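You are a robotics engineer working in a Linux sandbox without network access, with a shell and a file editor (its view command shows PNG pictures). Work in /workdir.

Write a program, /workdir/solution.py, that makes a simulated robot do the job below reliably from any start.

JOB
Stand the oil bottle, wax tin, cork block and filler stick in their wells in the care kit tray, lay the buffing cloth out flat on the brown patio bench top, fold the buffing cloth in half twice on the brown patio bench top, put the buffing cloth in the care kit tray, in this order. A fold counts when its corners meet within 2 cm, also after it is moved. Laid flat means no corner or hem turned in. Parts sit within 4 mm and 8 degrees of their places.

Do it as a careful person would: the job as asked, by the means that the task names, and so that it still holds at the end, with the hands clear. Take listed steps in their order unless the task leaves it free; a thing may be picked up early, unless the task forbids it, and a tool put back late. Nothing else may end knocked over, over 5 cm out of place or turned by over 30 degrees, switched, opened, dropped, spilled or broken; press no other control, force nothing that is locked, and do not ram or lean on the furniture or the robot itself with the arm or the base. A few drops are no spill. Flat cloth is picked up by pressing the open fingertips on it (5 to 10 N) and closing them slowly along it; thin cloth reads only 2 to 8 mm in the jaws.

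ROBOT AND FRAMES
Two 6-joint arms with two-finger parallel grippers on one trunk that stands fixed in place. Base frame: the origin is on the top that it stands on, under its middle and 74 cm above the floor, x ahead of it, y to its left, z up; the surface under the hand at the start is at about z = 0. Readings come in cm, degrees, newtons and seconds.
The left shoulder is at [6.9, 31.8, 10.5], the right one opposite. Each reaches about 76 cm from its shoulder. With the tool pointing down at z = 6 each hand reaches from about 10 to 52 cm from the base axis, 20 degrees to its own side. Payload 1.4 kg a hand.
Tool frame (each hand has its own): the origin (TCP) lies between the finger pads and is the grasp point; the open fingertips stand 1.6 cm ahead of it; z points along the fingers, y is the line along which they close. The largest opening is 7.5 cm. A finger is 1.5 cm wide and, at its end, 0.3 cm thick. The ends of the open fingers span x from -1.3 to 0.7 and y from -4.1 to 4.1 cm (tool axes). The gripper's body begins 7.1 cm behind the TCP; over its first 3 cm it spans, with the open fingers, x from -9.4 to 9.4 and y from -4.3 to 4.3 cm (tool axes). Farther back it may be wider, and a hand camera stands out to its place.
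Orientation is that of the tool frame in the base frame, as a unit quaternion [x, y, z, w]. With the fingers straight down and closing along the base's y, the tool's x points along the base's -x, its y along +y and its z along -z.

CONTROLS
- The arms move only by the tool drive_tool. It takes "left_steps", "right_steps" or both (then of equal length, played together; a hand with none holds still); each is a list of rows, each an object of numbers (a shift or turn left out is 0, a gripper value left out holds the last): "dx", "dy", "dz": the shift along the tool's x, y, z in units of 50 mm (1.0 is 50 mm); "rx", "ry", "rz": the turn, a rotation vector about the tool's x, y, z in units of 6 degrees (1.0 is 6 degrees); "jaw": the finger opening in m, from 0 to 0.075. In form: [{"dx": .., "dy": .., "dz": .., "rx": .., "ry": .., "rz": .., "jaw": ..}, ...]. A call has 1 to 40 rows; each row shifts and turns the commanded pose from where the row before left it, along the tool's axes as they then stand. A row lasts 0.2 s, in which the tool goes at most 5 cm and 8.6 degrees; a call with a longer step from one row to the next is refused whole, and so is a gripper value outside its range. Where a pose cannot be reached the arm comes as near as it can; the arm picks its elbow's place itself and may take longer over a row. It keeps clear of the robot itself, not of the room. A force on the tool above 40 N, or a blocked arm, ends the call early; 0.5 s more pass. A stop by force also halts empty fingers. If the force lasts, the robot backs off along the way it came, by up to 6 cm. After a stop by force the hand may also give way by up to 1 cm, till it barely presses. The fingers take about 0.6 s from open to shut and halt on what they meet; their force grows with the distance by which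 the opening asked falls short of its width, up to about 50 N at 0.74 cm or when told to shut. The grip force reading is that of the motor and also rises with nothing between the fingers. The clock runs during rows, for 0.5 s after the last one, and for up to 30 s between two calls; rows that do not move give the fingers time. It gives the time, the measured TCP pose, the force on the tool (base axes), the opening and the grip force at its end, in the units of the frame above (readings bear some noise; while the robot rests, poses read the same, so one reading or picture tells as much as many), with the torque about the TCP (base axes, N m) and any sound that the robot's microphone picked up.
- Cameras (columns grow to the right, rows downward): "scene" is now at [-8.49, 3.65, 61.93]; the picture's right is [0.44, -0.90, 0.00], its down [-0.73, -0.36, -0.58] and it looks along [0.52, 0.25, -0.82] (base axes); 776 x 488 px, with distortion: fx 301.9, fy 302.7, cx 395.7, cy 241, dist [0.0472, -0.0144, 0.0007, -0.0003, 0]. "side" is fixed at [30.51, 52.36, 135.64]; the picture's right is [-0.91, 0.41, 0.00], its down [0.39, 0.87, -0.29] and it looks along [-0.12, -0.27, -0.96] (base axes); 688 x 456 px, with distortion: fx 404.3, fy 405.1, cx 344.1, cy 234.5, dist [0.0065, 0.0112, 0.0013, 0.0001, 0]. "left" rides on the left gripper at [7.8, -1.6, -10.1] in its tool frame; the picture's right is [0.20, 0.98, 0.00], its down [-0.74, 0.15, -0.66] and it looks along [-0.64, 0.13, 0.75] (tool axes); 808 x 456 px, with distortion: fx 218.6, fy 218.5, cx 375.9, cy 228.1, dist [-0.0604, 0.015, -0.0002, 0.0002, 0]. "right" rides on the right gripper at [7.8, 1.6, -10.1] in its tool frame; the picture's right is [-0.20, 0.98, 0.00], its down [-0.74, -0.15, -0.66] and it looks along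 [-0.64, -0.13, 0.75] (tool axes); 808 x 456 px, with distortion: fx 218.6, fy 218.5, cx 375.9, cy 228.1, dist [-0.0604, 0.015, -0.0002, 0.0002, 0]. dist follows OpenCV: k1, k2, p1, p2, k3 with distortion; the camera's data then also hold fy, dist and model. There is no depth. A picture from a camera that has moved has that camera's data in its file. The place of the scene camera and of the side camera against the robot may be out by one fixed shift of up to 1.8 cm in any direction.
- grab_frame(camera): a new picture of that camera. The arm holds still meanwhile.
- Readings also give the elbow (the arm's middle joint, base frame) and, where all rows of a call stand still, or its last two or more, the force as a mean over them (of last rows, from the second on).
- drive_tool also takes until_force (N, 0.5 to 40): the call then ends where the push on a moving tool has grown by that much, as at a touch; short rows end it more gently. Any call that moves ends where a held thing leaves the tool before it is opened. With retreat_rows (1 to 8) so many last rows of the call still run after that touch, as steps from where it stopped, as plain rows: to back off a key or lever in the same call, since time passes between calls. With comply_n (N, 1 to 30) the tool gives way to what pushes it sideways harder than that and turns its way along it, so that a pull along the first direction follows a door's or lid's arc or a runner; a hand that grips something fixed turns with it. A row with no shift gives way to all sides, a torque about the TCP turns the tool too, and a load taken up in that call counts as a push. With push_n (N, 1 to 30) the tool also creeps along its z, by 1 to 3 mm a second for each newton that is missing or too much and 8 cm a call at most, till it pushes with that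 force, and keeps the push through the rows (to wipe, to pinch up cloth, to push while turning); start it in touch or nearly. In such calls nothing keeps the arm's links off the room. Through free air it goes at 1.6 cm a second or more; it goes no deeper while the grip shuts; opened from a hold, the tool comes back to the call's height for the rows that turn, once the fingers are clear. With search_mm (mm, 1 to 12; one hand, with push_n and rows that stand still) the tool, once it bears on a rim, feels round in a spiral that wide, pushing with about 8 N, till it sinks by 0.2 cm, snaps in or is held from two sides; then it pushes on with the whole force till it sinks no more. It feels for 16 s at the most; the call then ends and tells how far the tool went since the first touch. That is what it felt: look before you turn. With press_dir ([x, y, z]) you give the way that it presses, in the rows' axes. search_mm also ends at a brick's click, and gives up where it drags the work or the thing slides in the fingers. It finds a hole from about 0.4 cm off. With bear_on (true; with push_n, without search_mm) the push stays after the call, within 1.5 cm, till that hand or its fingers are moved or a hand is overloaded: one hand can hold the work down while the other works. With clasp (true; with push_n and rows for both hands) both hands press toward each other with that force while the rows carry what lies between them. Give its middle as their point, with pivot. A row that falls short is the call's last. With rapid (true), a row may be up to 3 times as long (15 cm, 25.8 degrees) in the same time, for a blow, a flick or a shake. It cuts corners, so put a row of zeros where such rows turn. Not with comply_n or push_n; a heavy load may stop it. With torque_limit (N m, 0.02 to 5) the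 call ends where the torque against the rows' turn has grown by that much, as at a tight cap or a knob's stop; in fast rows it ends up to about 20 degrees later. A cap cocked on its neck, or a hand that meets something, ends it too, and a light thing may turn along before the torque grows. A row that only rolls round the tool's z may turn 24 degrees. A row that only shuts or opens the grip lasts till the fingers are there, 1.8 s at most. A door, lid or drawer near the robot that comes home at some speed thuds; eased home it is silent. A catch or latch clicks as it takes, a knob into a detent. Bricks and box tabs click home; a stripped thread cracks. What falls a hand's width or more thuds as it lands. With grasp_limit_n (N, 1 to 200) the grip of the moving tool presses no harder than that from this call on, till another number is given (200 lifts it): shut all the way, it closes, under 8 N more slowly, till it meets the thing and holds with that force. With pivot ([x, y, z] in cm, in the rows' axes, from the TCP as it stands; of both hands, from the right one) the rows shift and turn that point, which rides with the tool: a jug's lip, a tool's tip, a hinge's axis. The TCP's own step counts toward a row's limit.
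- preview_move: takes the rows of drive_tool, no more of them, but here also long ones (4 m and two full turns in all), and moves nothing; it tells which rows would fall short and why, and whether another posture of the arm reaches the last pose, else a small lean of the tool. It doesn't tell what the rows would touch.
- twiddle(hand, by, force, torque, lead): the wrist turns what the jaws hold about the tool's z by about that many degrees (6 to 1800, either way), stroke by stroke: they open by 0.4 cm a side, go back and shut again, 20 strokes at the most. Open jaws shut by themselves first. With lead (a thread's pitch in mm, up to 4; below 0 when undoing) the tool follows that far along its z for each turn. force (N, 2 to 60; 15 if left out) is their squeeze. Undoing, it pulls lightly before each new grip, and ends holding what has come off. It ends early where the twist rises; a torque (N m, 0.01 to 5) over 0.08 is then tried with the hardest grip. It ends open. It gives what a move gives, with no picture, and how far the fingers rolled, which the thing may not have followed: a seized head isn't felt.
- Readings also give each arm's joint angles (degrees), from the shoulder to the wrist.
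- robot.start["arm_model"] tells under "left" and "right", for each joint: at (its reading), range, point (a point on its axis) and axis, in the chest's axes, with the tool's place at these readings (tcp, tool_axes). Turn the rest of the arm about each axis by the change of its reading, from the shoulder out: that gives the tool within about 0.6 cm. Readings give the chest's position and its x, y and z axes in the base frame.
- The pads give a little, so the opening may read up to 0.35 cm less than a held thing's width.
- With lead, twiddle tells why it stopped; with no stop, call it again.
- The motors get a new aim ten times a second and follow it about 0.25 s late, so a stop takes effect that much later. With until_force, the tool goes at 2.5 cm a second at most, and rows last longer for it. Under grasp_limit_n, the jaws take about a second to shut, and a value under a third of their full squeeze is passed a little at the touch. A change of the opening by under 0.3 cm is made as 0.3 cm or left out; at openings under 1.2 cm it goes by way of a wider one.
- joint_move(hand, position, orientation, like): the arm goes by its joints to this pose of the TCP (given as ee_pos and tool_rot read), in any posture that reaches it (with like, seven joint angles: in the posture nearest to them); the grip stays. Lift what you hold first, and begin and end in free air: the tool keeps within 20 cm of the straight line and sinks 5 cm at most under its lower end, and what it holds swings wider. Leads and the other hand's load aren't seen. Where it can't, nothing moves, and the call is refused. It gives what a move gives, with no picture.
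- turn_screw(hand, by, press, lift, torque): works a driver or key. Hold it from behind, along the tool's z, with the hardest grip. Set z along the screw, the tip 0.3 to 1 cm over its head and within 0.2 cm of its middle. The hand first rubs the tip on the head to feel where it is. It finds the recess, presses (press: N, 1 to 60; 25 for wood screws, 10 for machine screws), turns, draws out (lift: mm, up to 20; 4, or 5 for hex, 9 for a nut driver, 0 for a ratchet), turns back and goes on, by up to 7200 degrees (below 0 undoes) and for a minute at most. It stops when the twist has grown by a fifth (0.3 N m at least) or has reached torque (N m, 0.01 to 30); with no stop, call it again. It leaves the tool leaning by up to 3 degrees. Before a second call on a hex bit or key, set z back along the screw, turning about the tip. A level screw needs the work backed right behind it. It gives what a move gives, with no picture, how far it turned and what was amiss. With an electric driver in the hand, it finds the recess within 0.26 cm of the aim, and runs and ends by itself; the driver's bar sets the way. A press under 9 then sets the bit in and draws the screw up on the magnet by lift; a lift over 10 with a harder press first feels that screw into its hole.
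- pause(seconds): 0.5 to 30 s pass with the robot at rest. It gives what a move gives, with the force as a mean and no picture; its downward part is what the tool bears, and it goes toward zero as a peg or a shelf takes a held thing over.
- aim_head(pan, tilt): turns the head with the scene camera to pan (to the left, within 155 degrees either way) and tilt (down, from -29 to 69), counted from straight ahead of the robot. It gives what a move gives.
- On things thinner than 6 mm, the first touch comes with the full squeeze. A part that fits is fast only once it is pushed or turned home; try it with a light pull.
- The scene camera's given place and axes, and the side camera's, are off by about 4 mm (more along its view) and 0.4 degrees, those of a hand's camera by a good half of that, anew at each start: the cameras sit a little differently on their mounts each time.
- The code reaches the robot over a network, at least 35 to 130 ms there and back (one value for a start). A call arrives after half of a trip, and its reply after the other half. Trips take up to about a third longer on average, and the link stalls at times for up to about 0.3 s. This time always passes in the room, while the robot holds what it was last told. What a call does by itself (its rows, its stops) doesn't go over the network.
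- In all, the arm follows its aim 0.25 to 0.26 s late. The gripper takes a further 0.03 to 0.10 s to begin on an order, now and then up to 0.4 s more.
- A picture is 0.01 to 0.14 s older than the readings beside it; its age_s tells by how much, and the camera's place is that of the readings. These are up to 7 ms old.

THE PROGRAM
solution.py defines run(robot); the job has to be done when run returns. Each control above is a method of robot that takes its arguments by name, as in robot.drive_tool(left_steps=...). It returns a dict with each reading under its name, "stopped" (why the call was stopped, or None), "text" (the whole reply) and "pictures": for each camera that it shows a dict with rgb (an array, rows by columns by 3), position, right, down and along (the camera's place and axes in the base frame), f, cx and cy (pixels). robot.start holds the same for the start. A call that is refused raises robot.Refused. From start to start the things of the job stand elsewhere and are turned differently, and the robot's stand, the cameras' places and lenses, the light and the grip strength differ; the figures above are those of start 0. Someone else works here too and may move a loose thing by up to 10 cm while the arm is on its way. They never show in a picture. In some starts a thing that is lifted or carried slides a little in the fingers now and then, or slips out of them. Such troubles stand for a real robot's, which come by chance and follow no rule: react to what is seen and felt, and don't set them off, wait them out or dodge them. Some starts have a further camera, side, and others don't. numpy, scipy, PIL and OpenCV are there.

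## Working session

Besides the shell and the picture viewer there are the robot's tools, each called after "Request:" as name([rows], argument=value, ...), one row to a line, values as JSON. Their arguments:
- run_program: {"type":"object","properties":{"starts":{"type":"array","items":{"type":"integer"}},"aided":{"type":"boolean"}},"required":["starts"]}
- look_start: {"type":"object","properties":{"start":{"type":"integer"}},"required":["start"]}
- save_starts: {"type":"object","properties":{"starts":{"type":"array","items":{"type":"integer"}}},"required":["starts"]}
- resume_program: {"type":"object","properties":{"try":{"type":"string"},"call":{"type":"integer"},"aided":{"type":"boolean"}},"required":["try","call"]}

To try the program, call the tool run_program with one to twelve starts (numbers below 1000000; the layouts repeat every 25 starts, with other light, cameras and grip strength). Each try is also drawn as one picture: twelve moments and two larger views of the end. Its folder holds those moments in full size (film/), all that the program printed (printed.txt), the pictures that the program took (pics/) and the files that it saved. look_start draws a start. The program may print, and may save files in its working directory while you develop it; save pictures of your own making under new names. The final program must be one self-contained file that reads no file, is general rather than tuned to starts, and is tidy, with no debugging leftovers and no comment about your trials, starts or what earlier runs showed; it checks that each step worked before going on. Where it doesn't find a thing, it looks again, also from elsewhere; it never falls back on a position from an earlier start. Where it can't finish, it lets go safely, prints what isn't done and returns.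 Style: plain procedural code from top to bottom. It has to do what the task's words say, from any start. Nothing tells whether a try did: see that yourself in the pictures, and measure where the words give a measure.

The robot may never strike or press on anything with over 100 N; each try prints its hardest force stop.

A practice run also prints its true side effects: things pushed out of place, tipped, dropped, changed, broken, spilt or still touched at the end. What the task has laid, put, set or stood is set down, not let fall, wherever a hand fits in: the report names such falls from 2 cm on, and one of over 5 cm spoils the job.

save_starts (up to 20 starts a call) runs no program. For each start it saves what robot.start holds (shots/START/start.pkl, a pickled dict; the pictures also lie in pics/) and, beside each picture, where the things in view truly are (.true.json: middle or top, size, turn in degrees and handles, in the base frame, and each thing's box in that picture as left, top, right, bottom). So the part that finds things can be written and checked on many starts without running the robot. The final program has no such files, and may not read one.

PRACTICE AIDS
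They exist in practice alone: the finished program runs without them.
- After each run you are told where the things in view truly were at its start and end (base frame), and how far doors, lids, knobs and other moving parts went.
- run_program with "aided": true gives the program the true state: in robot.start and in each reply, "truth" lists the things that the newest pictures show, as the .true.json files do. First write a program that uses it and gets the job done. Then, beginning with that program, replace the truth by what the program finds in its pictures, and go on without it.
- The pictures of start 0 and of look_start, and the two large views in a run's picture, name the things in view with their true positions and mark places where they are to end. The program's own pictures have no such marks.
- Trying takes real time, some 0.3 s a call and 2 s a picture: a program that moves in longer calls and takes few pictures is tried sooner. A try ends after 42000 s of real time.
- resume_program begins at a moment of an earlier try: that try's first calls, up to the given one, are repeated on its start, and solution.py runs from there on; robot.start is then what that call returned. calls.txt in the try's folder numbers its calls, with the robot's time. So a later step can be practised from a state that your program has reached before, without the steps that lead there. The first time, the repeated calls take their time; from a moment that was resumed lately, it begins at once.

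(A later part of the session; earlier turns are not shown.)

```bash
cd /workdir; wc -l dev/src/*; cat dev/src/00_head.py dev/src/10_geometry.py dev/src/20_hand.py
```

```text
    65 dev/src/00_head.py
   247 dev/src/10_geometry.py
    83 dev/src/20_hand.py
   157 dev/src/30_tray.py
   260 dev/src/40_motion.py
   115 dev/src/50_looking.py
   172 dev/src/60_part_sight.py
    91 dev/src/62_parts.py
   214 dev/src/64_stand.py
   144 dev/src/70_cloth.py
   161 dev/src/72_pinch.py
   170 dev/src/74_flatten.py
   221 dev/src/76_fold.py
    19 dev/src/90_run.py
  2119 total
"""Stock the care kit tray: stand four parts in their wells, then flatten, fold and stow the cloth.

Lengths are in cm and angles in degrees, in the robot's base frame unless said otherwise.
"""
import itertools
import math
from types import SimpleNamespace

import cv2
import numpy as np
from scipy.optimize import least_squares
from scipy.spatial.transform import Rotation

HANDS = ("left", "right")
UP = np.array([0.0, 0.0, 1.0])
DOWN = np.diag([-1.0, 1.0, -1.0])

# The arms: pan, shoulder, elbow, wrist pitch, wrist side and roll.
ARM_BASE = {"left": np.array([6.0, 30.0, 10.5]), "right": np.array([6.0, -30.0, 10.5])}
SHOULDER_OUT, UPPER_ARM, WRIST_LINK = 2.0, 26.4, 7.4
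FOREARM = np.array([24.5, 0.0, 6.0])
TOOL_OFFSET = np.array([4.4, 0.0, 16.63])
FINGERTIP = np.array([0.1, 0.0, 1.6])
JOINT_LOW = np.array([-148.0, -88.0, -68.0, -178.0, -88.0, -118.0])
JOINT_HIGH = np.array([148.0, 118.0, 57.0, -2.0, 88.0, 118.0])
FRICTION_LAG = np.array([0.37, 1.12, 0.86, 0.78, 0.7, 0.74])
STIFFNESS = np.array([80.0, 80.0, 80.0, 10.0, 10.0, 10.0])
# How far out an arm may be: its joints' zeros, its base's place, and its camera's place and aim.
ERROR_SPREAD = np.array([1.5, 1.5, 2.0, 2.5, 2.5, 4.0] + [2.0] * 3 + [0.15] * 3 + [0.3] * 3)
# Tool poses from which a hand's camera sees the tray: offset from the tray, pitch, side tilt and roll.
CALIBRATION_VIEWS = {
    "left": (((0, 4, 20), 22, 0, 0), ((12, -4, 19), 27, 0, 0), ((8, 8, 19), 22, 0, -40),
             ((-2, -12, 20), 25, 0, 50), ((-6, 0, 18), 15, 20, 0)),
    "right": (((0, -14, 22), 35, 0, 0), ((-10, -14, 20), 22, 0, 0), ((-12, -8, 22), 30, 0, -40),
              ((6, -20, 20), 27, 0, 50), ((6, -24, 24), 35, 30, 40)),
}

# The tray, in its own frame: the origin is under its middle, x points to the rack with the wells.
TRAY_HALF, TRAY_HEIGHT, TRAY_FLOOR, RACK_TOP = (16.5, 12.8), 3.6, 0.6, 2.3
BAY_CENTRE, BAY_HALF = np.array([-3.93, 0.0]), (11.94, 12.17)
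RACK_CENTRE, RACK_HALF = np.array([12.2, 0.0]), (3.67, 12.17)
TRAY_WALLS = (((-16.19, 0), (0.31, 12.8)), ((8.27, 0), (0.26, 12.8)), ((16.19, 0), (0.31, 12.8)),
              ((0, -12.49), (16.5, 0.31)), ((0, 12.49), (16.5, 0.31)))

# Colours against the bench's, as logarithms (brightness when lit from above, red over green, green over blue),
# and how loosely they hold: steel mirrors what is round it.
AMBER, BROWN, BLACK = (-0.1, 0.2, 0.3, 1), (-0.1, 0.02, 0.13, 1), (-0.35, -0.25, -0.25, 1)
STEEL, YELLOW, CORK = (0.15, -0.22, -0.12, 2.2), (0.31, -0.07, 0.7, 1), (0.25, -0.03, 0.11, 1)
GREY, GREEN, ORANGE = (0.5, -0.19, -0.17, 1), (0.1, -0.3, -0.16, 1), (0.24, 0.02, 0.16, 1)
SHADE = np.array([-0.75, 0.07, 0.06])
# The parts in the order of the job. A size is a radius or two half sides; grip is how far above the foot
# the fingers end; sure is the score from which a sighting counts.
# A profile runs from the foot to the top's middle: share of the size, height, colour from there on.
PARTS = (
    SimpleNamespace(name="oil bottle", size=(1.95,), height=10.4, grip=4.0, sure=0.95, well=(2.08,), seat=np.array([12.28, -8.85]),
                    profile=((1, 0, BROWN), (1, 7.25, AMBER), (0.59, 8.55, BLACK), (0.59, 10.4, BLACK), (0, 10.4, None))),
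    SimpleNamespace(name="wax tin", size=(2.7,), height=3.8, grip=2.05, sure=1.0, well=(2.83,), seat=np.array([12.28, -2.23]),
                    profile=((1, 0, STEEL), (1, 3.8, None), (0.91, 3.8, YELLOW), (0, 3.8, None))),
    SimpleNamespace(name="cork block", size=(2.8, 1.8), height=3.8, grip=2.05, sure=1.25, well=(2.95, 1.95), seat=np.array([12.28, 5.02]),
                    profile=((1, 0, CORK), (1, 3.8, CORK), (0, 3.8, None))),
    SimpleNamespace(name="filler stick", size=(0.9,), height=6.8, grip=4.3, sure=1.05, well=(1.03,), seat=np.array([12.28, 9.84]),
                    profile=((1, 0, GREY), (1, 2.0, GREEN), (1, 4.35, ORANGE), (1, 6.8, ORANGE), (0, 6.8, None))),
)
GRIP_FORCE, GRIP_SLACK, RELEASE_SLACK = 40.0, 2.4, 1.0
CLOTH_SIDE, FOLDED_SIDE, PINCH_OPENING, RIDGE_OPENING = 35.0, 16.8, 4.0, 4.4
# --------------------------------------------------------------------------- geometry


def rot(vector):
    """Rotation matrix of a rotation vector in degrees."""
    return cv2.Rodrigues(np.radians(np.asarray(vector, float)))[0]


def rotvec(matrix):
    """Rotation vector, in degrees, of a rotation matrix."""
    return np.degrees(cv2.Rodrigues(np.ascontiguousarray(matrix, float))[0].ravel())


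def rot_x(angle):
    c, s = math.cos(math.radians(angle)), math.sin(math.radians(angle))
    return np.array([[1, 0, 0], [0, c, -s], [0, s, c]])


def rot_y(angle):
    c, s = math.cos(math.radians(angle)), math.sin(math.radians(angle))
    return np.array([[c, 0, s], [0, 1, 0], [-s, 0, c]])


def rot_z(angle):
    c, s = math.cos(math.radians(angle)), math.sin(math.radians(angle))
    return np.array([[c, -s, 0], [s, c, 0], [0, 0, 1]])


def attitude(yaw, pitch=0.0):
    """Tool axes with level jaws, the fingers tipped from straight down towards the heading yaw."""
    return rot_z(yaw) @ rot_y(-pitch) @ DOWN


def norm(vector):
    return float(np.linalg.norm(vector))


def unit(vector):
    return np.asarray(vector, float) / max(norm(vector), 1e-9)


def heading(vector):
    return math.degrees(math.atan2(vector[1], vector[0]))


def direction(angle):
    return np.array([math.cos(math.radians(angle)), math.sin(math.radians(angle))])


def wrap(angle, period=360.0):
    return (angle + period / 2) % period - period / 2


def at_height(point, z):
    return np.array([point[0], point[1], z], float)


def compose(a, b):
    """Poses are pairs of position and axes; this is pose b, given in frame a, in a's parent frame."""
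    return a[0] + a[1] @ b[0], a[1] @ b[1]


def invert(pose):
    return -pose[1].T @ pose[0], pose[1].T


def nudge(pose, change):
    """The pose shifted by change[:3] and turned by change[3:], both in the parent's axes."""
    return pose[0] + change[:3], rot(change[3:6]) @ pose[1]


def blend(a, b, share):
    return a[0] + (b[0] - a[0]) * share, a[1] @ rot(rotvec(a[1].T @ b[1]) * share)


def place_points(pose, points):
    return np.asarray(points) @ pose[1].T + pose[0]


def grid_points(xs, ys, cell, z=0.0):
    """A level grid of points; x grows with the rows and y with the columns."""
    x, y = np.mgrid[xs[0]:xs[1] + cell / 2:cell, ys[0]:ys[1] + cell / 2:cell]
    return np.stack([x, y, np.full(x.shape, float(z))], -1)


# --------------------------------------------------------------------------- arm model


def tip_pose(point, axes):
    """The tool's pose with the fingertips at a point."""
    return np.asarray(point, float) - axes @ FINGERTIP, axes


def tip_of(pose):
    return pose[0] + pose[1] @ FINGERTIP


def chain(hand, q):
    """Elbow, wrist and tool pose for the joint angles (all zero: upper arm upright, tool down)."""
    axes = rot_z(q[0])
    point = ARM_BASE[hand] + axes[:, 0] * SHOULDER_OUT
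    axes = axes @ rot_y(q[1])
    elbow = point + axes[:, 2] * UPPER_ARM
    axes = axes @ rot_y(q[2])
    wrist = elbow + axes @ FOREARM
    axes = axes @ rot_y(q[3])
    point = wrist - axes[:, 2] * WRIST_LINK
    axes = axes @ rot_x(q[4]) @ rot_z(q[5]) @ DOWN
    return elbow, wrist, (point + axes @ TOOL_OFFSET, axes)


def forward(hand, q):
    return chain(hand, q)[2]


def inverse(hand, pose):
    """Joint angles for a tool pose, or None beyond the arm's length."""
    point = pose[0] - pose[1] @ TOOL_OFFSET - ARM_BASE[hand]
    pan = heading(point)
    m = rot_z(-pan) @ pose[1] @ DOWN
    pitch = math.atan2(m[0, 2], m[2, 2])
    out = math.hypot(point[0], point[1]) - SHOULDER_OUT + WRIST_LINK * math.sin(pitch)
    up = point[2] + WRIST_LINK * math.cos(pitch)
    fore = math.hypot(FOREARM[0], FOREARM[2])
    cosine = (out ** 2 + up ** 2 - UPPER_ARM ** 2 - fore ** 2) / (2 * UPPER_ARM * fore)
    if abs(cosine) > 1:
        return None
    bend = math.acos(cosine)
    shoulder = math.atan2(out, up) - math.atan2(fore * math.sin(bend), UPPER_ARM + fore * cosine)
    elbow = bend - math.atan2(FOREARM[0], FOREARM[2])
    side, roll = -math.asin(max(-1.0, min(1.0, m[1, 2]))), math.atan2(m[1, 0], m[1, 1])
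    return np.r_[pan, np.degrees([shoulder, elbow, pitch - shoulder - elbow, side, roll])]


def true_pose(job, hand, q, errors=None):
    """Where the tool really is at these joint readings, by the calibration."""
    errors = job.errors[hand] if errors is None else errors
    position, axes = forward(hand, q + errors[:6])
    return position + errors[6:9], axes


def camera_pose(job, hand, q, errors=None):
    errors = job.errors[hand] if errors is None else errors
    return compose(true_pose(job, hand, q, errors), nudge(job.mount[hand], errors[9:15]))


def joint_low(height):
    """The joints' lower limits for a tool at this height; high up, the arm mustn't be quite stretched."""
    return JOINT_LOW + (0, 0, np.clip((height - 14) / 2.5, 0, 12), 0, 0, 0)


def joints_for(job, hand, pose, margin=2.5):
    """The joint readings at which the tool really has this pose, or None if it can't get there."""
    q = inverse(hand, (pose[0] - job.errors[hand][6:9], pose[1]))
    if q is None:
        return None
    q = q - job.errors[hand][:6]
    return q if np.all(q > joint_low(pose[0][2]) + margin) and np.all(q < JOINT_HIGH - margin) else None


# --------------------------------------------------------------------------- cameras


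def given_pose(picture):
    u, _, v = np.linalg.svd(np.array([picture["right"], picture["down"], picture["along"]]).T)
    return np.array(picture["position"], float), u @ v


def make_view(picture):
    """A picture with its lens and its camera's pose."""
    return SimpleNamespace(
        rgb=np.ascontiguousarray(picture["rgb"]), pose=given_pose(picture), given=given_pose(picture),
        focal=np.array([picture["f"], picture.get("fy", picture["f"])]),
        centre=np.array([picture["cx"], picture["cy"]]),
        dist=np.array(picture.get("dist", np.zeros(5)), float), hidden=np.zeros(picture["rgb"].shape[:2], bool))


def project(view, points, pose=None):
    """Pixel positions of points; those behind the camera land far outside the picture."""
    position, axes = pose or view.pose
    local = (np.asarray(points, float) - position) @ axes
    depth = np.maximum(local[..., 2], 1e-3)
    x, y = local[..., 0] / depth, local[..., 1] / depth
    k1, k2, p1, p2, k3 = view.dist
    r2 = np.minimum(x * x + y * y, 4 if k2 < 0 else 9)
    gain = 1 + r2 * (k1 + r2 * (k2 + r2 * k3))
    u = x * gain + 2 * p1 * x * y + p2 * (r2 + 2 * x * x)
    v = y * gain + 2 * p2 * x * y + p1 * (r2 + 2 * y * y)
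    return np.stack([u, v], -1) * view.focal + view.centre


def rays(view, pixels):
    pixels = np.asarray(pixels, float)
    matrix = np.array([[view.focal[0], 0, view.centre[0]], [0, view.focal[1], view.centre[1]], [0, 0, 1]])
    flat = cv2.undistortPointsIter(pixels.reshape(-1, 1, 2), matrix, view.dist, None, None, (3, 30, 1e-5))
    return np.concatenate([flat.reshape(pixels.shape), np.ones(pixels.shape[:-1] + (1,))], -1) @ view.pose[1].T


def on_plane(view, pixels, z):
    """The points at height z that the pixels show."""
    ray = rays(view, pixels)
    return view.pose[0] + ray * ((z - view.pose[0][2]) / np.minimum(ray[..., 2], -1e-3))[..., None]


def sample(image, pixels, outside=0.0):
    """Interpolated values of a float image at an array of pixel positions."""
    pixels = np.asarray(pixels, np.float32)
    count = pixels.size // 2
    flat = np.zeros((count // 1024 + 1, 1024, 2), np.float32)
    flat.reshape(-1, 2)[:count] = np.clip(pixels.reshape(-1, 2), -1e4, 1e4)
    values = cv2.remap(image, flat, None, cv2.INTER_LINEAR, borderValue=(outside,) * 3)
    return values.reshape(-1, *image.shape[2:])[:count].reshape(pixels.shape[:-1] + image.shape[2:])


def visible(view, pixels):
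    """Which pixels lie in the picture and aren't behind the robot's own hand."""
    return sample(view.hidden.astype(np.float32), pixels, 1.0) < 0.01


def smooth(view, sigma):
    return cv2.GaussianBlur(view.rgb.astype(np.float32), (0, 0), sigma)


def find_edges(view, image, points, tangents, normals, signs, reach):
    """Search across each model edge for the step in the image that it should make.

    The image rises along the normal where the sign is 1 and falls where it is -1; with several
    channels, the strongest step of any kind counts. Gives the indices of the edges that were found,
    their pixels and the unit normals in the picture.
    """
    pixels = project(view, points)
    along = project(view, points + 0.02 * tangents) - pixels
    across = np.c_[-along[:, 1], along[:, 0]] / (np.linalg.norm(along, axis=1)[:, None] + 1e-12)
    across *= np.sign(((project(view, points + 0.02 * normals) - pixels) * across).sum(1))[:, None]
    usable = np.flatnonzero((signs != 0) & visible(view, pixels + 3 * across) & visible(view, pixels - 3 * across))
    offsets = np.arange(-reach - 0.5, reach + 0.51, 0.25)
    profile = sample(image, pixels[usable, None] + offsets[:, None] * across[usable, None])
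    slope = profile[:, 4:] - profile[:, :-4]
    slope = np.linalg.norm(slope, axis=2) if slope.ndim == 3 else slope * signs[usable, None]
    offsets = offsets[2:-2]
    best = np.argmax(slope * np.exp(-0.5 * (offsets / reach) ** 2), axis=1)
    inner, row = np.clip(best, 1, len(offsets) - 2), np.arange(len(usable))
    before, peak, after = slope[row, inner - 1], slope[row, inner], slope[row, inner + 1]
    shift = offsets[inner] + 0.25 * np.clip((before - after) / (2 * (before - 2 * peak + after) - 1e-6), -1, 1)
    good = (best == inner) & (peak > 2)
    found = usable[good]
    return found, pixels[found] + shift[good, None] * across[found], across[found]
# --------------------------------------------------------------------------- the hand's shape


def box_corners(xs, ys, zs):
    return np.array([(x, y, z) for x in xs for y in ys for z in zs], float)


def finger_corners(side, opening):
    """The corners of a finger in the tool's frame: four at its tip, then four at its root."""
    inner = side * opening / 2
    return np.r_[box_corners((-1.2, 0.6), (inner, inner + side * 0.35), (1.6,)),
                 box_corners((-6.2, 1.8), (inner, inner + side * 2.1), (-6.6,))]


def hide_hand(view, mount, opening):
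    """Mark the pixels that show the camera's own gripper."""
    body = box_corners((-9.4, 1.2), (-6.0, 6.0), (-7.1, -9.0))
    mask = np.zeros(view.hidden.shape, np.uint8)
    for corners in (finger_corners(1, opening), finger_corners(-1, opening), body):
        cv2.fillConvexPoly(mask, cv2.convexHull(project(view, corners, mount).astype(np.int32)), 1)
    view.hidden = cv2.dilate(mask, np.ones((17, 17))) > 0
    view.hidden[int(project(view, body, mount)[:, 1].min()) + 40:] = True


def hand_points(job, hand, opening):
    """Points all over the fingers, what they hold, the gripper's body and its camera, in the tool's frame."""
    points = [job.load[hand], box_corners(np.linspace(-9.4, 1.2, 7), np.linspace(-4.8, 4.8, 7), (-7.1, -10.0, -13.0)),
              box_corners((-8.0, -4.4, -0.8), (-3.5, 0.0, 3.5), (-16.0, -19.0)),
              job.mount[hand][0] + box_corners(*[(-1.7, 0.0, 1.7)] * 3)]
    for side in (-1, 1):
        tip, root = finger_corners(side, opening).reshape(2, 4, 3)
        for share in np.linspace(0, 1, 8):
            level = tip + (root - tip) * share
            points += [level, (level[:2] + level[2:]) / 2]
    return np.concatenate(points)


def distance_to(thing, points):
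    """How far points are from a thing: a cylinder or a box, with its pose at the middle of its foot."""
    local = (points - thing.pose[0]) @ thing.pose[1]
    if len(thing.size) == 1:
        beyond = np.stack([np.linalg.norm(local[..., :2], axis=-1) - thing.size[0],
                           np.abs(local[..., 2] - thing.height / 2) - thing.height / 2], -1)
    else:
        beyond = np.abs(local) - (*thing.size, thing.height)
    return np.linalg.norm(np.maximum(beyond, 0), axis=-1) + np.minimum(beyond.max(-1), 0)


def obstacles(job):
    """The camera's pole, the arms' feet, the tray's walls and the parts as far as they are known, these with a berth."""
    things = [SimpleNamespace(pose=(at_height(centre, 0), np.eye(3)), size=(radius,), height=height) for centre, radius, height in (
        ((0, 0), 2.5, 70.0), ((0, 0), 5.0, 14.0), (ARM_BASE["left"], 6.1, 17.0), (ARM_BASE["right"], 6.1, 17.0))]
    things += [SimpleNamespace(pose=compose(job.tray, (at_height(centre, 0), np.eye(3))), size=half, height=TRAY_HEIGHT)
               for centre, half in TRAY_WALLS if job.tray]
    return things + [SimpleNamespace(pose=job.places[part.name], size=np.add(part.size, 0.4), height=part.height + 0.5)
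                     for part in PARTS if part.name in job.places]


def wrist_motor(q, pose):
    """The middle of the motor that stands out from the wrist."""
    return place_points(pose, -TOOL_OFFSET) + rot_z(q[0]) @ rot_y(sum(q[1:4])) @ (5.6, 0, -0.9)


def clearance(job, hand, poses, opening):
    """The least distance between the hand and the things around, for each of these poses."""
    points = hand_points(job, hand, opening)
    may_touch = (points[:, 2] > -3) & (np.arange(len(points)) >= len(job.load[hand]))
    points = np.array([place_points(pose, points) for pose in poses])
    joints = [inverse(hand, pose) for pose in poses]
    motors = np.array([pose[0] + 30 * UP if q is None else wrist_motor(q, pose) for q, pose in zip(joints, poses)])
    return np.min([points[:, ~may_touch, 2].min(1)] + [np.minimum(distance_to(thing, points).min(1), distance_to(thing, motors) - 3.4)
                                                       for thing in obstacles(job)], axis=0)


def arm_gap(job, q):
    """The room between the two arms at these joint angles, each taken as a string of balls."""
    radii, clouds = np.r_[[5.0] * 7, 7.0, 6.5, 5.5, [4.5] * 3, 3.7, 4.2, 4.2, 4.0, 3.7, 2.6, 2.2], []
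    for hand in HANDS:
        elbow, wrist, pose = chain(hand, q[hand])
        gripper = [(-4.4, 0, -16.6), (-4.4, 0, -12.1), (-4.4, 0, -8.1), (-2, 0, -4.1), (0, 0, 0), job.mount[hand][0]]
        clouds.append(np.r_[np.linspace(ARM_BASE[hand] + SHOULDER_OUT * rot_z(q[hand][0])[:, 0], elbow, 7),
                            np.linspace(elbow, wrist, 7)[1:], [wrist_motor(q[hand], pose)], place_points(pose, gripper)])
    return (np.linalg.norm(clouds[0][:, None] - clouds[1], axis=-1) - radii[:, None] - radii).min()
```

```bash
cd /workdir; cat dev/src/40_motion.py dev/src/50_looking.py
```

```text
# --------------------------------------------------------------------------- moving


class Trouble(Exception):
    """A step didn't go as planned; its text says how."""


def read_pose(reading, hand):
    return np.array(reading[hand + "_ee_pos"], float), Rotation.from_quat(reading[hand + "_tool_rot"]).as_matrix()


def note(job, reading):
    """Keep the readings of a reply."""
    job.reading = reading
    for hand, side in zip(HANDS, (-1, 1)):
        j = reading[hand + "_joint angles"]
        job.q[hand] = np.array([side * j[0], j[1], j[3] - 90, j[4] - 90, -side * (j[5] - 90), -side * j[6]])


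def tool(job, hand):
    return true_pose(job, hand, job.q[hand])


def width(job, hand):
    return job.reading[hand + "_width"]


def reachable(job, hand, pose):
    return joints_for(job, hand, pose) is not None


def row_between(a, b):
    shift, turn = a[1].T @ (b[0] - a[0]) / 5, rotvec(a[1].T @ b[1]) / 6
    return dict(zip(("dx", "dy", "dz", "rx", "ry", "rz"), np.r_[shift, turn].tolist()))


def steps_between(a, b, step, turn):
    return max(norm(b[0] - a[0]) / step, norm(rotvec(a[1].T @ b[1])) / turn)


def drive(job, rows, **options):
    """Play rows; a call that is stopped or falls short leaves the arms commanded to where they are."""
    try:
        note(job, job.robot.drive_tool(**{hand + "_steps": steps for hand, steps in rows.items()}, **options))
    except job.robot.Refused as refusal:
        raise Trouble(refusal)
    problem = job.reading["stopped"] or next((line for line in job.reading["text"].splitlines() if "out of reach" in line), None)
    if problem:
        job.command.update({hand: read_pose(job.reading, hand) for hand in (HANDS if job.reading["stopped"] else rows)})
        raise Trouble(problem)


def send(job, commands, jaws=None, **options):
    """Play equally long lists of commanded poses, splitting the steps that are too long for a row.

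    jaws gives a hand's opening, or a list of openings for its steps.
    """
    rows = {hand: [] for hand in commands}
    openings = {hand: np.atleast_1d(opening) for hand, opening in (jaws or {}).items()}
    for k, poses in enumerate(zip(*commands.values())):
        pieces = 1 + int(max(steps_between(job.command[hand], pose, 4.8, 8.3) for hand, pose in zip(commands, poses)))
        for hand, pose in zip(commands, poses):
            between = [blend(job.command[hand], pose, piece / pieces) for piece in range(pieces + 1)]
            rows[hand] += [row_between(a, b) for a, b in zip(between, between[1:])]
            job.command[hand] = pose
            if k < len(openings.get(hand, ())):
                rows[hand][-pieces]["jaw"] = min(float(openings[hand][k]), 7.5) / 100
    for first in range(0, len(next(iter(rows.values()))), 40):
        drive(job, {hand: rows[hand][first:first + 40] for hand in rows}, **options)


def give(hand, q, force):
    """How far the soft joints give way when the fingertips bear down with a force."""
    tips = [tip_of(forward(hand, q + 0.1 * step))[2] for step in np.r_[np.zeros((1, 6)), np.eye(6)]]
    return np.degrees(force * np.degrees((np.array(tips[1:]) - tips[0]) / 0.1) / 100 / STIFFNESS)


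def keeps_apart(job, paths, apart=1.2):
    """Whether the arms stay that far apart along these paths, or at least come no nearer than they are."""
    least = min(apart, arm_gap(job, job.q) - 0.3)
    return all(arm_gap(job, {**job.q, **dict(zip(paths, step))}) > least for step in zip(*paths.values()))


def follow(job, paths, jaws=None, forces=None, apart=1.2, **options):
    """Take the joints through equally long paths, each command leading by the joint's friction.

    forces tells for each hand and step how hard the fingertips are to bear down.
    """
    if not keeps_apart(job, paths, apart):
        raise Trouble("the arms would meet")
    commands = {}
    for hand, path in paths.items():
        previous, commanded = job.q[hand], inverse(hand, job.command[hand])
        lead = 0 if commanded is None else np.clip(commanded - previous, -FRICTION_LAG, FRICTION_LAG)
        commands[hand] = []
        for k, q in enumerate(path):
            aim = q - give(hand, q, forces[hand][k]) if forces else q
            moves = np.abs(aim - previous) > 0.04
            lead, previous = np.where(moves, np.sign(aim - previous) * FRICTION_LAG, lead), np.where(moves, aim, previous)
            commands[hand].append(forward(hand, aim + lead))
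    send(job, commands, jaws, **options)


def learn_drift(job, hand, q, share=0.25):
    """After a free move to these joint angles, correct what the arm is believed to be commanded to."""
    wanted, reached = forward(hand, q), forward(hand, job.q[hand])
    miss = np.r_[reached[0] - wanted[0], rotvec(reached[1] @ wanted[1].T)]
    job.command[hand] = nudge(job.command[hand], miss * max(share, 0.8 * (norm(miss[:3]) > 0.6)))
    return norm(miss[:3])


def eased(length):
    """Shares of a way of so many full steps, with shorter steps at both ends."""
    speeds = np.r_[0.35, 0.7, np.ones(max(0, math.ceil(length - 1.8))), 0.6, 0.3] if length > 1 else np.ones(2)
    return np.cumsum(speeds) / speeds.sum()


def must_reach(job, hand, pose):
    q = joints_for(job, hand, pose, -8)
    if q is None:
        raise Trouble(f"the {hand} hand can't reach {pose[0].round(1)}")
    return np.clip(q, JOINT_LOW, JOINT_HIGH)


def glide(job, routes, step=2.5, jaws=None):
    """Move the hands in straight lines through their routes' poses, in step with each other."""
    routes = {hand: [tool(job, hand), *route] for hand, route in routes.items()}
    legs = np.max([[steps_between(a, b, step, 6) + 1e-6 for a, b in zip(route, route[1:])] for route in routes.values()], axis=0)
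    marks = np.interp(eased(legs.sum()) * legs.sum(), np.r_[0, np.cumsum(legs)], np.arange(len(legs) + 1))
    places = [(min(int(mark), len(legs) - 1), mark) for mark in marks]
    follow(job, {hand: [must_reach(job, hand, blend(route[leg], route[leg + 1], mark - leg)) for leg, mark in places]
                 for hand, route in routes.items()}, jaws)


def joint_paths(job, routes, step=3.5):
    """Paths that turn each joint evenly from one pose of a route to the next, in step with each other."""
    stops = {hand: np.array([job.q[hand], *(must_reach(job, hand, pose) for pose in route)]) for hand, route in routes.items()}
    legs = 1e-6
    for hand, qs in stops.items():
        poses = [[forward(hand, q) for q in np.linspace(a, b, 5)] for a, b in zip(qs, qs[1:])]
        legs = np.maximum(legs, [4 * max(steps_between(a, b, step, 7) for a, b in zip(leg, leg[1:])) for leg in poses])
    marks = eased(legs.sum()) * legs.sum()
    return {hand: np.array([np.interp(marks, np.r_[0, np.cumsum(legs)], joint) for joint in qs.T]).T
            for hand, qs in stops.items()}


def raised(job, hand, pose, height):
    """The pose lifted straight up till the fingertips are at least at that height."""
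    tip = tip_of(pose)
    return pose if tip[2] >= height else nearest_pose(job, hand, at_height(tip, height), pose[1], joints_for(job, hand, pose))


def spare_room(job, hand, path, opening):
    """By how much a path clears everything beyond the berth that is wanted; that is less near its two ends."""
    poses = [true_pose(job, hand, q) for q in (job.q[hand], *path)]
    tips, room = np.array([tip_of(pose) for pose in poses]), clearance(job, hand, poses, opening)
    spare = []
    for values, wanted in ((room, 2.5), (tips[:, 2], 6.0)):
        allowed = [values[end] - 0.3 + 0.4 * np.linalg.norm(tips[:, :2] - tips[end, :2], axis=1) for end in (0, -1)]
        spare.append((values - np.minimum(wanted, np.min(allowed, axis=0))).min())
    return min(spare)


def travel(job, goals, jaws=None):
    """Take the hands to their goals through free air, going as high as it takes to clear everything."""
    options = []
    for height in (0, 8, 10.5, 13, 16, 20, 25, 30):
        paths = joint_paths(job, {hand: [raised(job, hand, pose, height * share) for pose, share in (
            (tool(job, hand), 0.5), (tool(job, hand), 1), (goal, 1), (goal, 0.5), (goal, 0))] for hand, goal in goals.items()})
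        options.append((min(spare_room(job, hand, path, max(width(job, hand), (jaws or {}).get(hand, 0)))
                            for hand, path in paths.items()), paths))
        if options[-1][0] >= 0:
            break
    spare, paths = max(options, key=lambda option: option[0])
    if spare < -1.2:
        raise Trouble("there is no free way for the hand")
    if len(goals) == 2 and not keeps_apart(job, paths):
        for hand in HANDS if keeps_apart(job, {"left": paths["left"]}) else HANDS[::-1]:
            travel(job, {hand: goals[hand]}, jaws and {hand: jaws[hand]})
        return
    follow(job, paths, jaws)
    if max(learn_drift(job, hand, path[-1]) for hand, path in paths.items()) > 3.5:
        raise Trouble("a hand didn't get to its place")


def carry(job, routes, axes=None, step=2.5):
    """Move the fingertips in straight lines through points, the tools keeping as near as they can to these axes."""
    poses = {hand: [] for hand in routes}
    for hand, route in routes.items():
        start, q = tool(job, hand), job.q[hand]
        points = np.array([tip_of(start), *route], float)
        for along in np.arange(1, 3 * len(route) + 1) / 3:
            tip = np.array([np.interp(along, np.arange(len(points)), values) for values in points.T])
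            wanted = blend(start, (start[0], axes[hand]), min(1.0, along / min(2, len(route))))[1] if axes else start[1]
            poses[hand].append(nearest_pose(job, hand, tip, wanted, q))
            q = must_reach(job, hand, poses[hand][-1])
    follow(job, joint_paths(job, poses, step))


def come_to(job, goals, step=1.5):
    """Go straight to poses nearby, let the arms settle and learn how far they fall short."""
    glide(job, {hand: [pose] for hand, pose in goals.items()}, step)
    note(job, job.robot.pause(seconds=0.5))
    for hand, pose in goals.items():
        learn_drift(job, hand, must_reach(job, hand, pose), 0.5)


def set_jaws(job, openings, **options):
    """Open or shut the fingers of still hands through these lists of openings."""
    drive(job, {hand: [{"jaw": min(opening, 7.5) / 100} for opening in steps] for hand, steps in openings.items()}, **options)


def bearing(hand, point):
    return heading(point[:2] - ARM_BASE[hand][:2])


def within_reach(job, hand, pose, margin=4.0):
    """The pose, with the tool tipped outward by as little as it takes for the arm to get there."""
    axis = -rot_z(bearing(hand, pose[0]))[:, 1]
    for tip in np.arange(0, 100, 1.5):
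        tipped = pose[0], rot(axis * tip) @ pose[1]
        if joints_for(job, hand, tipped, margin) is not None:
            return tipped
    raise Trouble(f"the {hand} hand can't reach {pose[0].round(1)}")


def nearest_pose(job, hand, tip, axes, q=None):
    """The pose with the fingertips at a point whose axes come as near to these as the arm allows."""
    if joints_for(job, hand, tip_pose(tip, axes), 7) is not None:
        return tip_pose(tip, axes)
    low, high = joint_low(tip[2] + 1.6) + 7, JOINT_HIGH - 7
    q = np.array([bearing(hand, tip), 20, -10, -60, 0, 0]) if q is None else np.clip(q, low + 0.1, high - 0.1)

    def misfit(q):
        pose = true_pose(job, hand, q)
        out = (pose[0] - pose[1] @ TOOL_OFFSET - ARM_BASE[hand])[:2] @ direction(q[0])
        return np.r_[(tip_of(pose) - tip) * 60, rotvec(pose[1] @ axes.T), 30 * max(0, 5 - out)]

    pose = true_pose(job, hand, least_squares(misfit, q, bounds=(low, high), max_nfev=40, ftol=1e-4).x)
    if norm(tip_of(pose) - tip) > 0.5:
        raise Trouble(f"the {hand} hand can't reach {np.round(tip, 1)}")
    return pose


def easy_pose(job, hand, point, roll=0.0, pitch=0.0):
    """The tool at a point, tipped outward by that pitch or as much more as it takes to get there."""
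    point = np.asarray(point, float)
    return within_reach(job, hand, (point, rot_z(bearing(hand, point)) @ rot_y(-pitch) @ rot_z(roll) @ DOWN))


def rest_pose(job, hand, angle=None):
    """Raised and turned outward, clear of the work and of the scene camera's view of it."""
    angle = (55 if hand == "left" else -70) if angle is None else angle
    return easy_pose(job, hand, at_height(ARM_BASE[hand][:2] + 30 * direction(angle), 24), pitch=30)


def park(job, hands=HANDS):
    away = {hand: rest_pose(job, hand) for hand in hands if norm(rest_pose(job, hand)[0] - tool(job, hand)[0]) > 3}
    if away:
        travel(job, away)
# --------------------------------------------------------------------------- looking and calibrating


def look(job, camera):
    """A new picture, with its camera's pose corrected by the calibration."""
    view = make_view(job.robot.grab_frame(camera=camera)["pictures"][camera])
    if camera in HANDS:
        q = inverse(camera, compose(view.given, invert(job.mount[camera])))
        view.q = job.q[camera] = job.q[camera] if q is None else q
        view.pose = camera_pose(job, camera, view.q)
        hide_hand(view, job.mount[camera], width(job, camera))
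    else:
        view.pose = view.given[0] + job.scene_error[:3], view.given[1] @ rot(job.scene_error[3:])
    return view


def look_towards(job, point):
    """A picture of the scene camera with the head turned to a point."""
    offset = at_height(point, 0) - job.head
    aim = np.array([heading(offset), min(65.0, math.degrees(math.atan2(-offset[2], norm(offset[:2]))))])
    if norm(aim - job.reading["head pan, tilt"]) > 4:
        note(job, job.robot.aim_head(pan=float(aim[0]), tilt=float(aim[1])))
    return look(job, "scene")


def calibrate_scene(job, view):
    """Correct the scene camera's pose by a view of it that has been fitted to the tray."""
    job.scene_error = np.r_[view.pose[0] - view.given[0], rotvec(view.given[1].T @ view.pose[1])]


def calibrate_arm(job, hand, match=None):
    """Fit the arm's errors to all its camera's sightings of the tray, this match being the newest."""
    if match:
        keep = slice(None, None, 1 + len(match.points) // 70)
        lens = SimpleNamespace(focal=match.view.focal, centre=match.view.centre, dist=match.view.dist)
        job.sightings[hand].append((lens, match.view.q, place_points(job.tray, match.points[keep]),
                                    match.pixels[keep], match.across[keep]))
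    home = np.array([0.0, 26.0, -16.0, -10.0, 0.0, 0.0])

    def misfit(errors):
        drift = true_pose(job, hand, home, errors)[0] - forward(hand, home)[0]
        return np.concatenate([errors / ERROR_SPREAD, drift / job.drift_spread] + [
            ((project(lens, points, camera_pose(job, hand, q, errors)) - pixels) * across).sum(1) / 1.2
            for lens, q, points, pixels, across in job.sightings[hand]])

    job.errors[hand] = least_squares(misfit, job.errors[hand], loss="soft_l1", f_scale=2, max_nfev=12).x
    return true_pose(job, hand, home)[0] - forward(hand, home)[0]


def sight_tray(job, hand):
    """Take a picture with a hand's camera and, if it shows the tray well, learn from it."""
    view = look(job, hand)
    expected = view.pose
    if not job.sightings[hand]:
        aim_at_rack(view, job.tray, 45, range(-9, 10, 3))
    match = fit_to_tray(view, job.tray)
    if match and len(match.points) > 150:
        calibrate_arm(job, hand, match)
    else:
        view.pose, match = expected, None
    return view, match


def calibrate(job):
    """Find the tray, and learn from views of it how far the arms' and cameras' readings are out."""
    for point in ((38, 8), (35, -25), (30, 40), (38, 8)):
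        view = look_towards(job, point)
        job.tray = spot_tray(view)
        if job.tray:
            break
    else:
        raise Trouble("the tray isn't in sight")
    for hand in HANDS:
        for offset, pitch, side, roll in CALIBRATION_VIEWS[hand]:
            point = job.tray[0] + offset
            pose = point, rot_z(bearing(hand, point)) @ rot_y(-pitch) @ rot_x(side) @ rot_z(roll) @ DOWN
            if reachable(job, hand, pose):
                travel(job, {hand: pose})
                note(job, job.robot.pause(seconds=0.5))
                sight_tray(job, hand)
        park(job, [hand])
        if len(job.sightings[hand]) < 3:
            raise Trouble(f"the {hand} hand's camera doesn't find the tray")
        if hand == "left":
            shift = at_height(calibrate_arm(job, hand), 0)
            job.tray, job.drift_spread = (job.tray[0] - shift, job.tray[1]), 0.25
            job.sightings[hand] = [(lens, q, points - shift, *rest) for lens, q, points, *rest in job.sightings[hand]]
            job.errors[hand][6:9] -= shift
            view.pose = view.pose[0] - shift, view.pose[1]
            fit_to_tray(view, job.tray, (0.4, 0.5), (4, 3, 2))
            calibrate_scene(job, view)


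def begin(robot):
    """The job's state, as the start gives it."""
    start = robot.start
    job = SimpleNamespace(
        robot=robot, q={}, command={hand: read_pose(start, hand) for hand in HANDS}, tray=None, places={}, failed_spots=[],
        head=np.array(start["pictures"]["scene"]["position"], float), scene_error=np.zeros(6), drift_spread=3.0,
        errors={hand: np.zeros(15) for hand in HANDS}, sightings={hand: [] for hand in HANDS},
        aim=dict.fromkeys(HANDS, np.zeros(3)),
        load=dict.fromkeys(HANDS, np.zeros((0, 3))),
        mount={hand: compose(invert(read_pose(start, hand)), given_pose(start["pictures"][hand])) for hand in HANDS})
    note(job, start)
    return job


def rise_clear(job):
    """Take both hands straight up, then to their rests."""
    routes = {}
    for hand in HANDS:
        position, axes = tool(job, hand)
        routes[hand] = [within_reach(job, hand, (position + rise * UP, axes)) for rise in (2, 5, 8, 12)]
    glide(job, routes)
    follow(job, joint_paths(job, {hand: [rest_pose(job, hand)] for hand in HANDS}))
```

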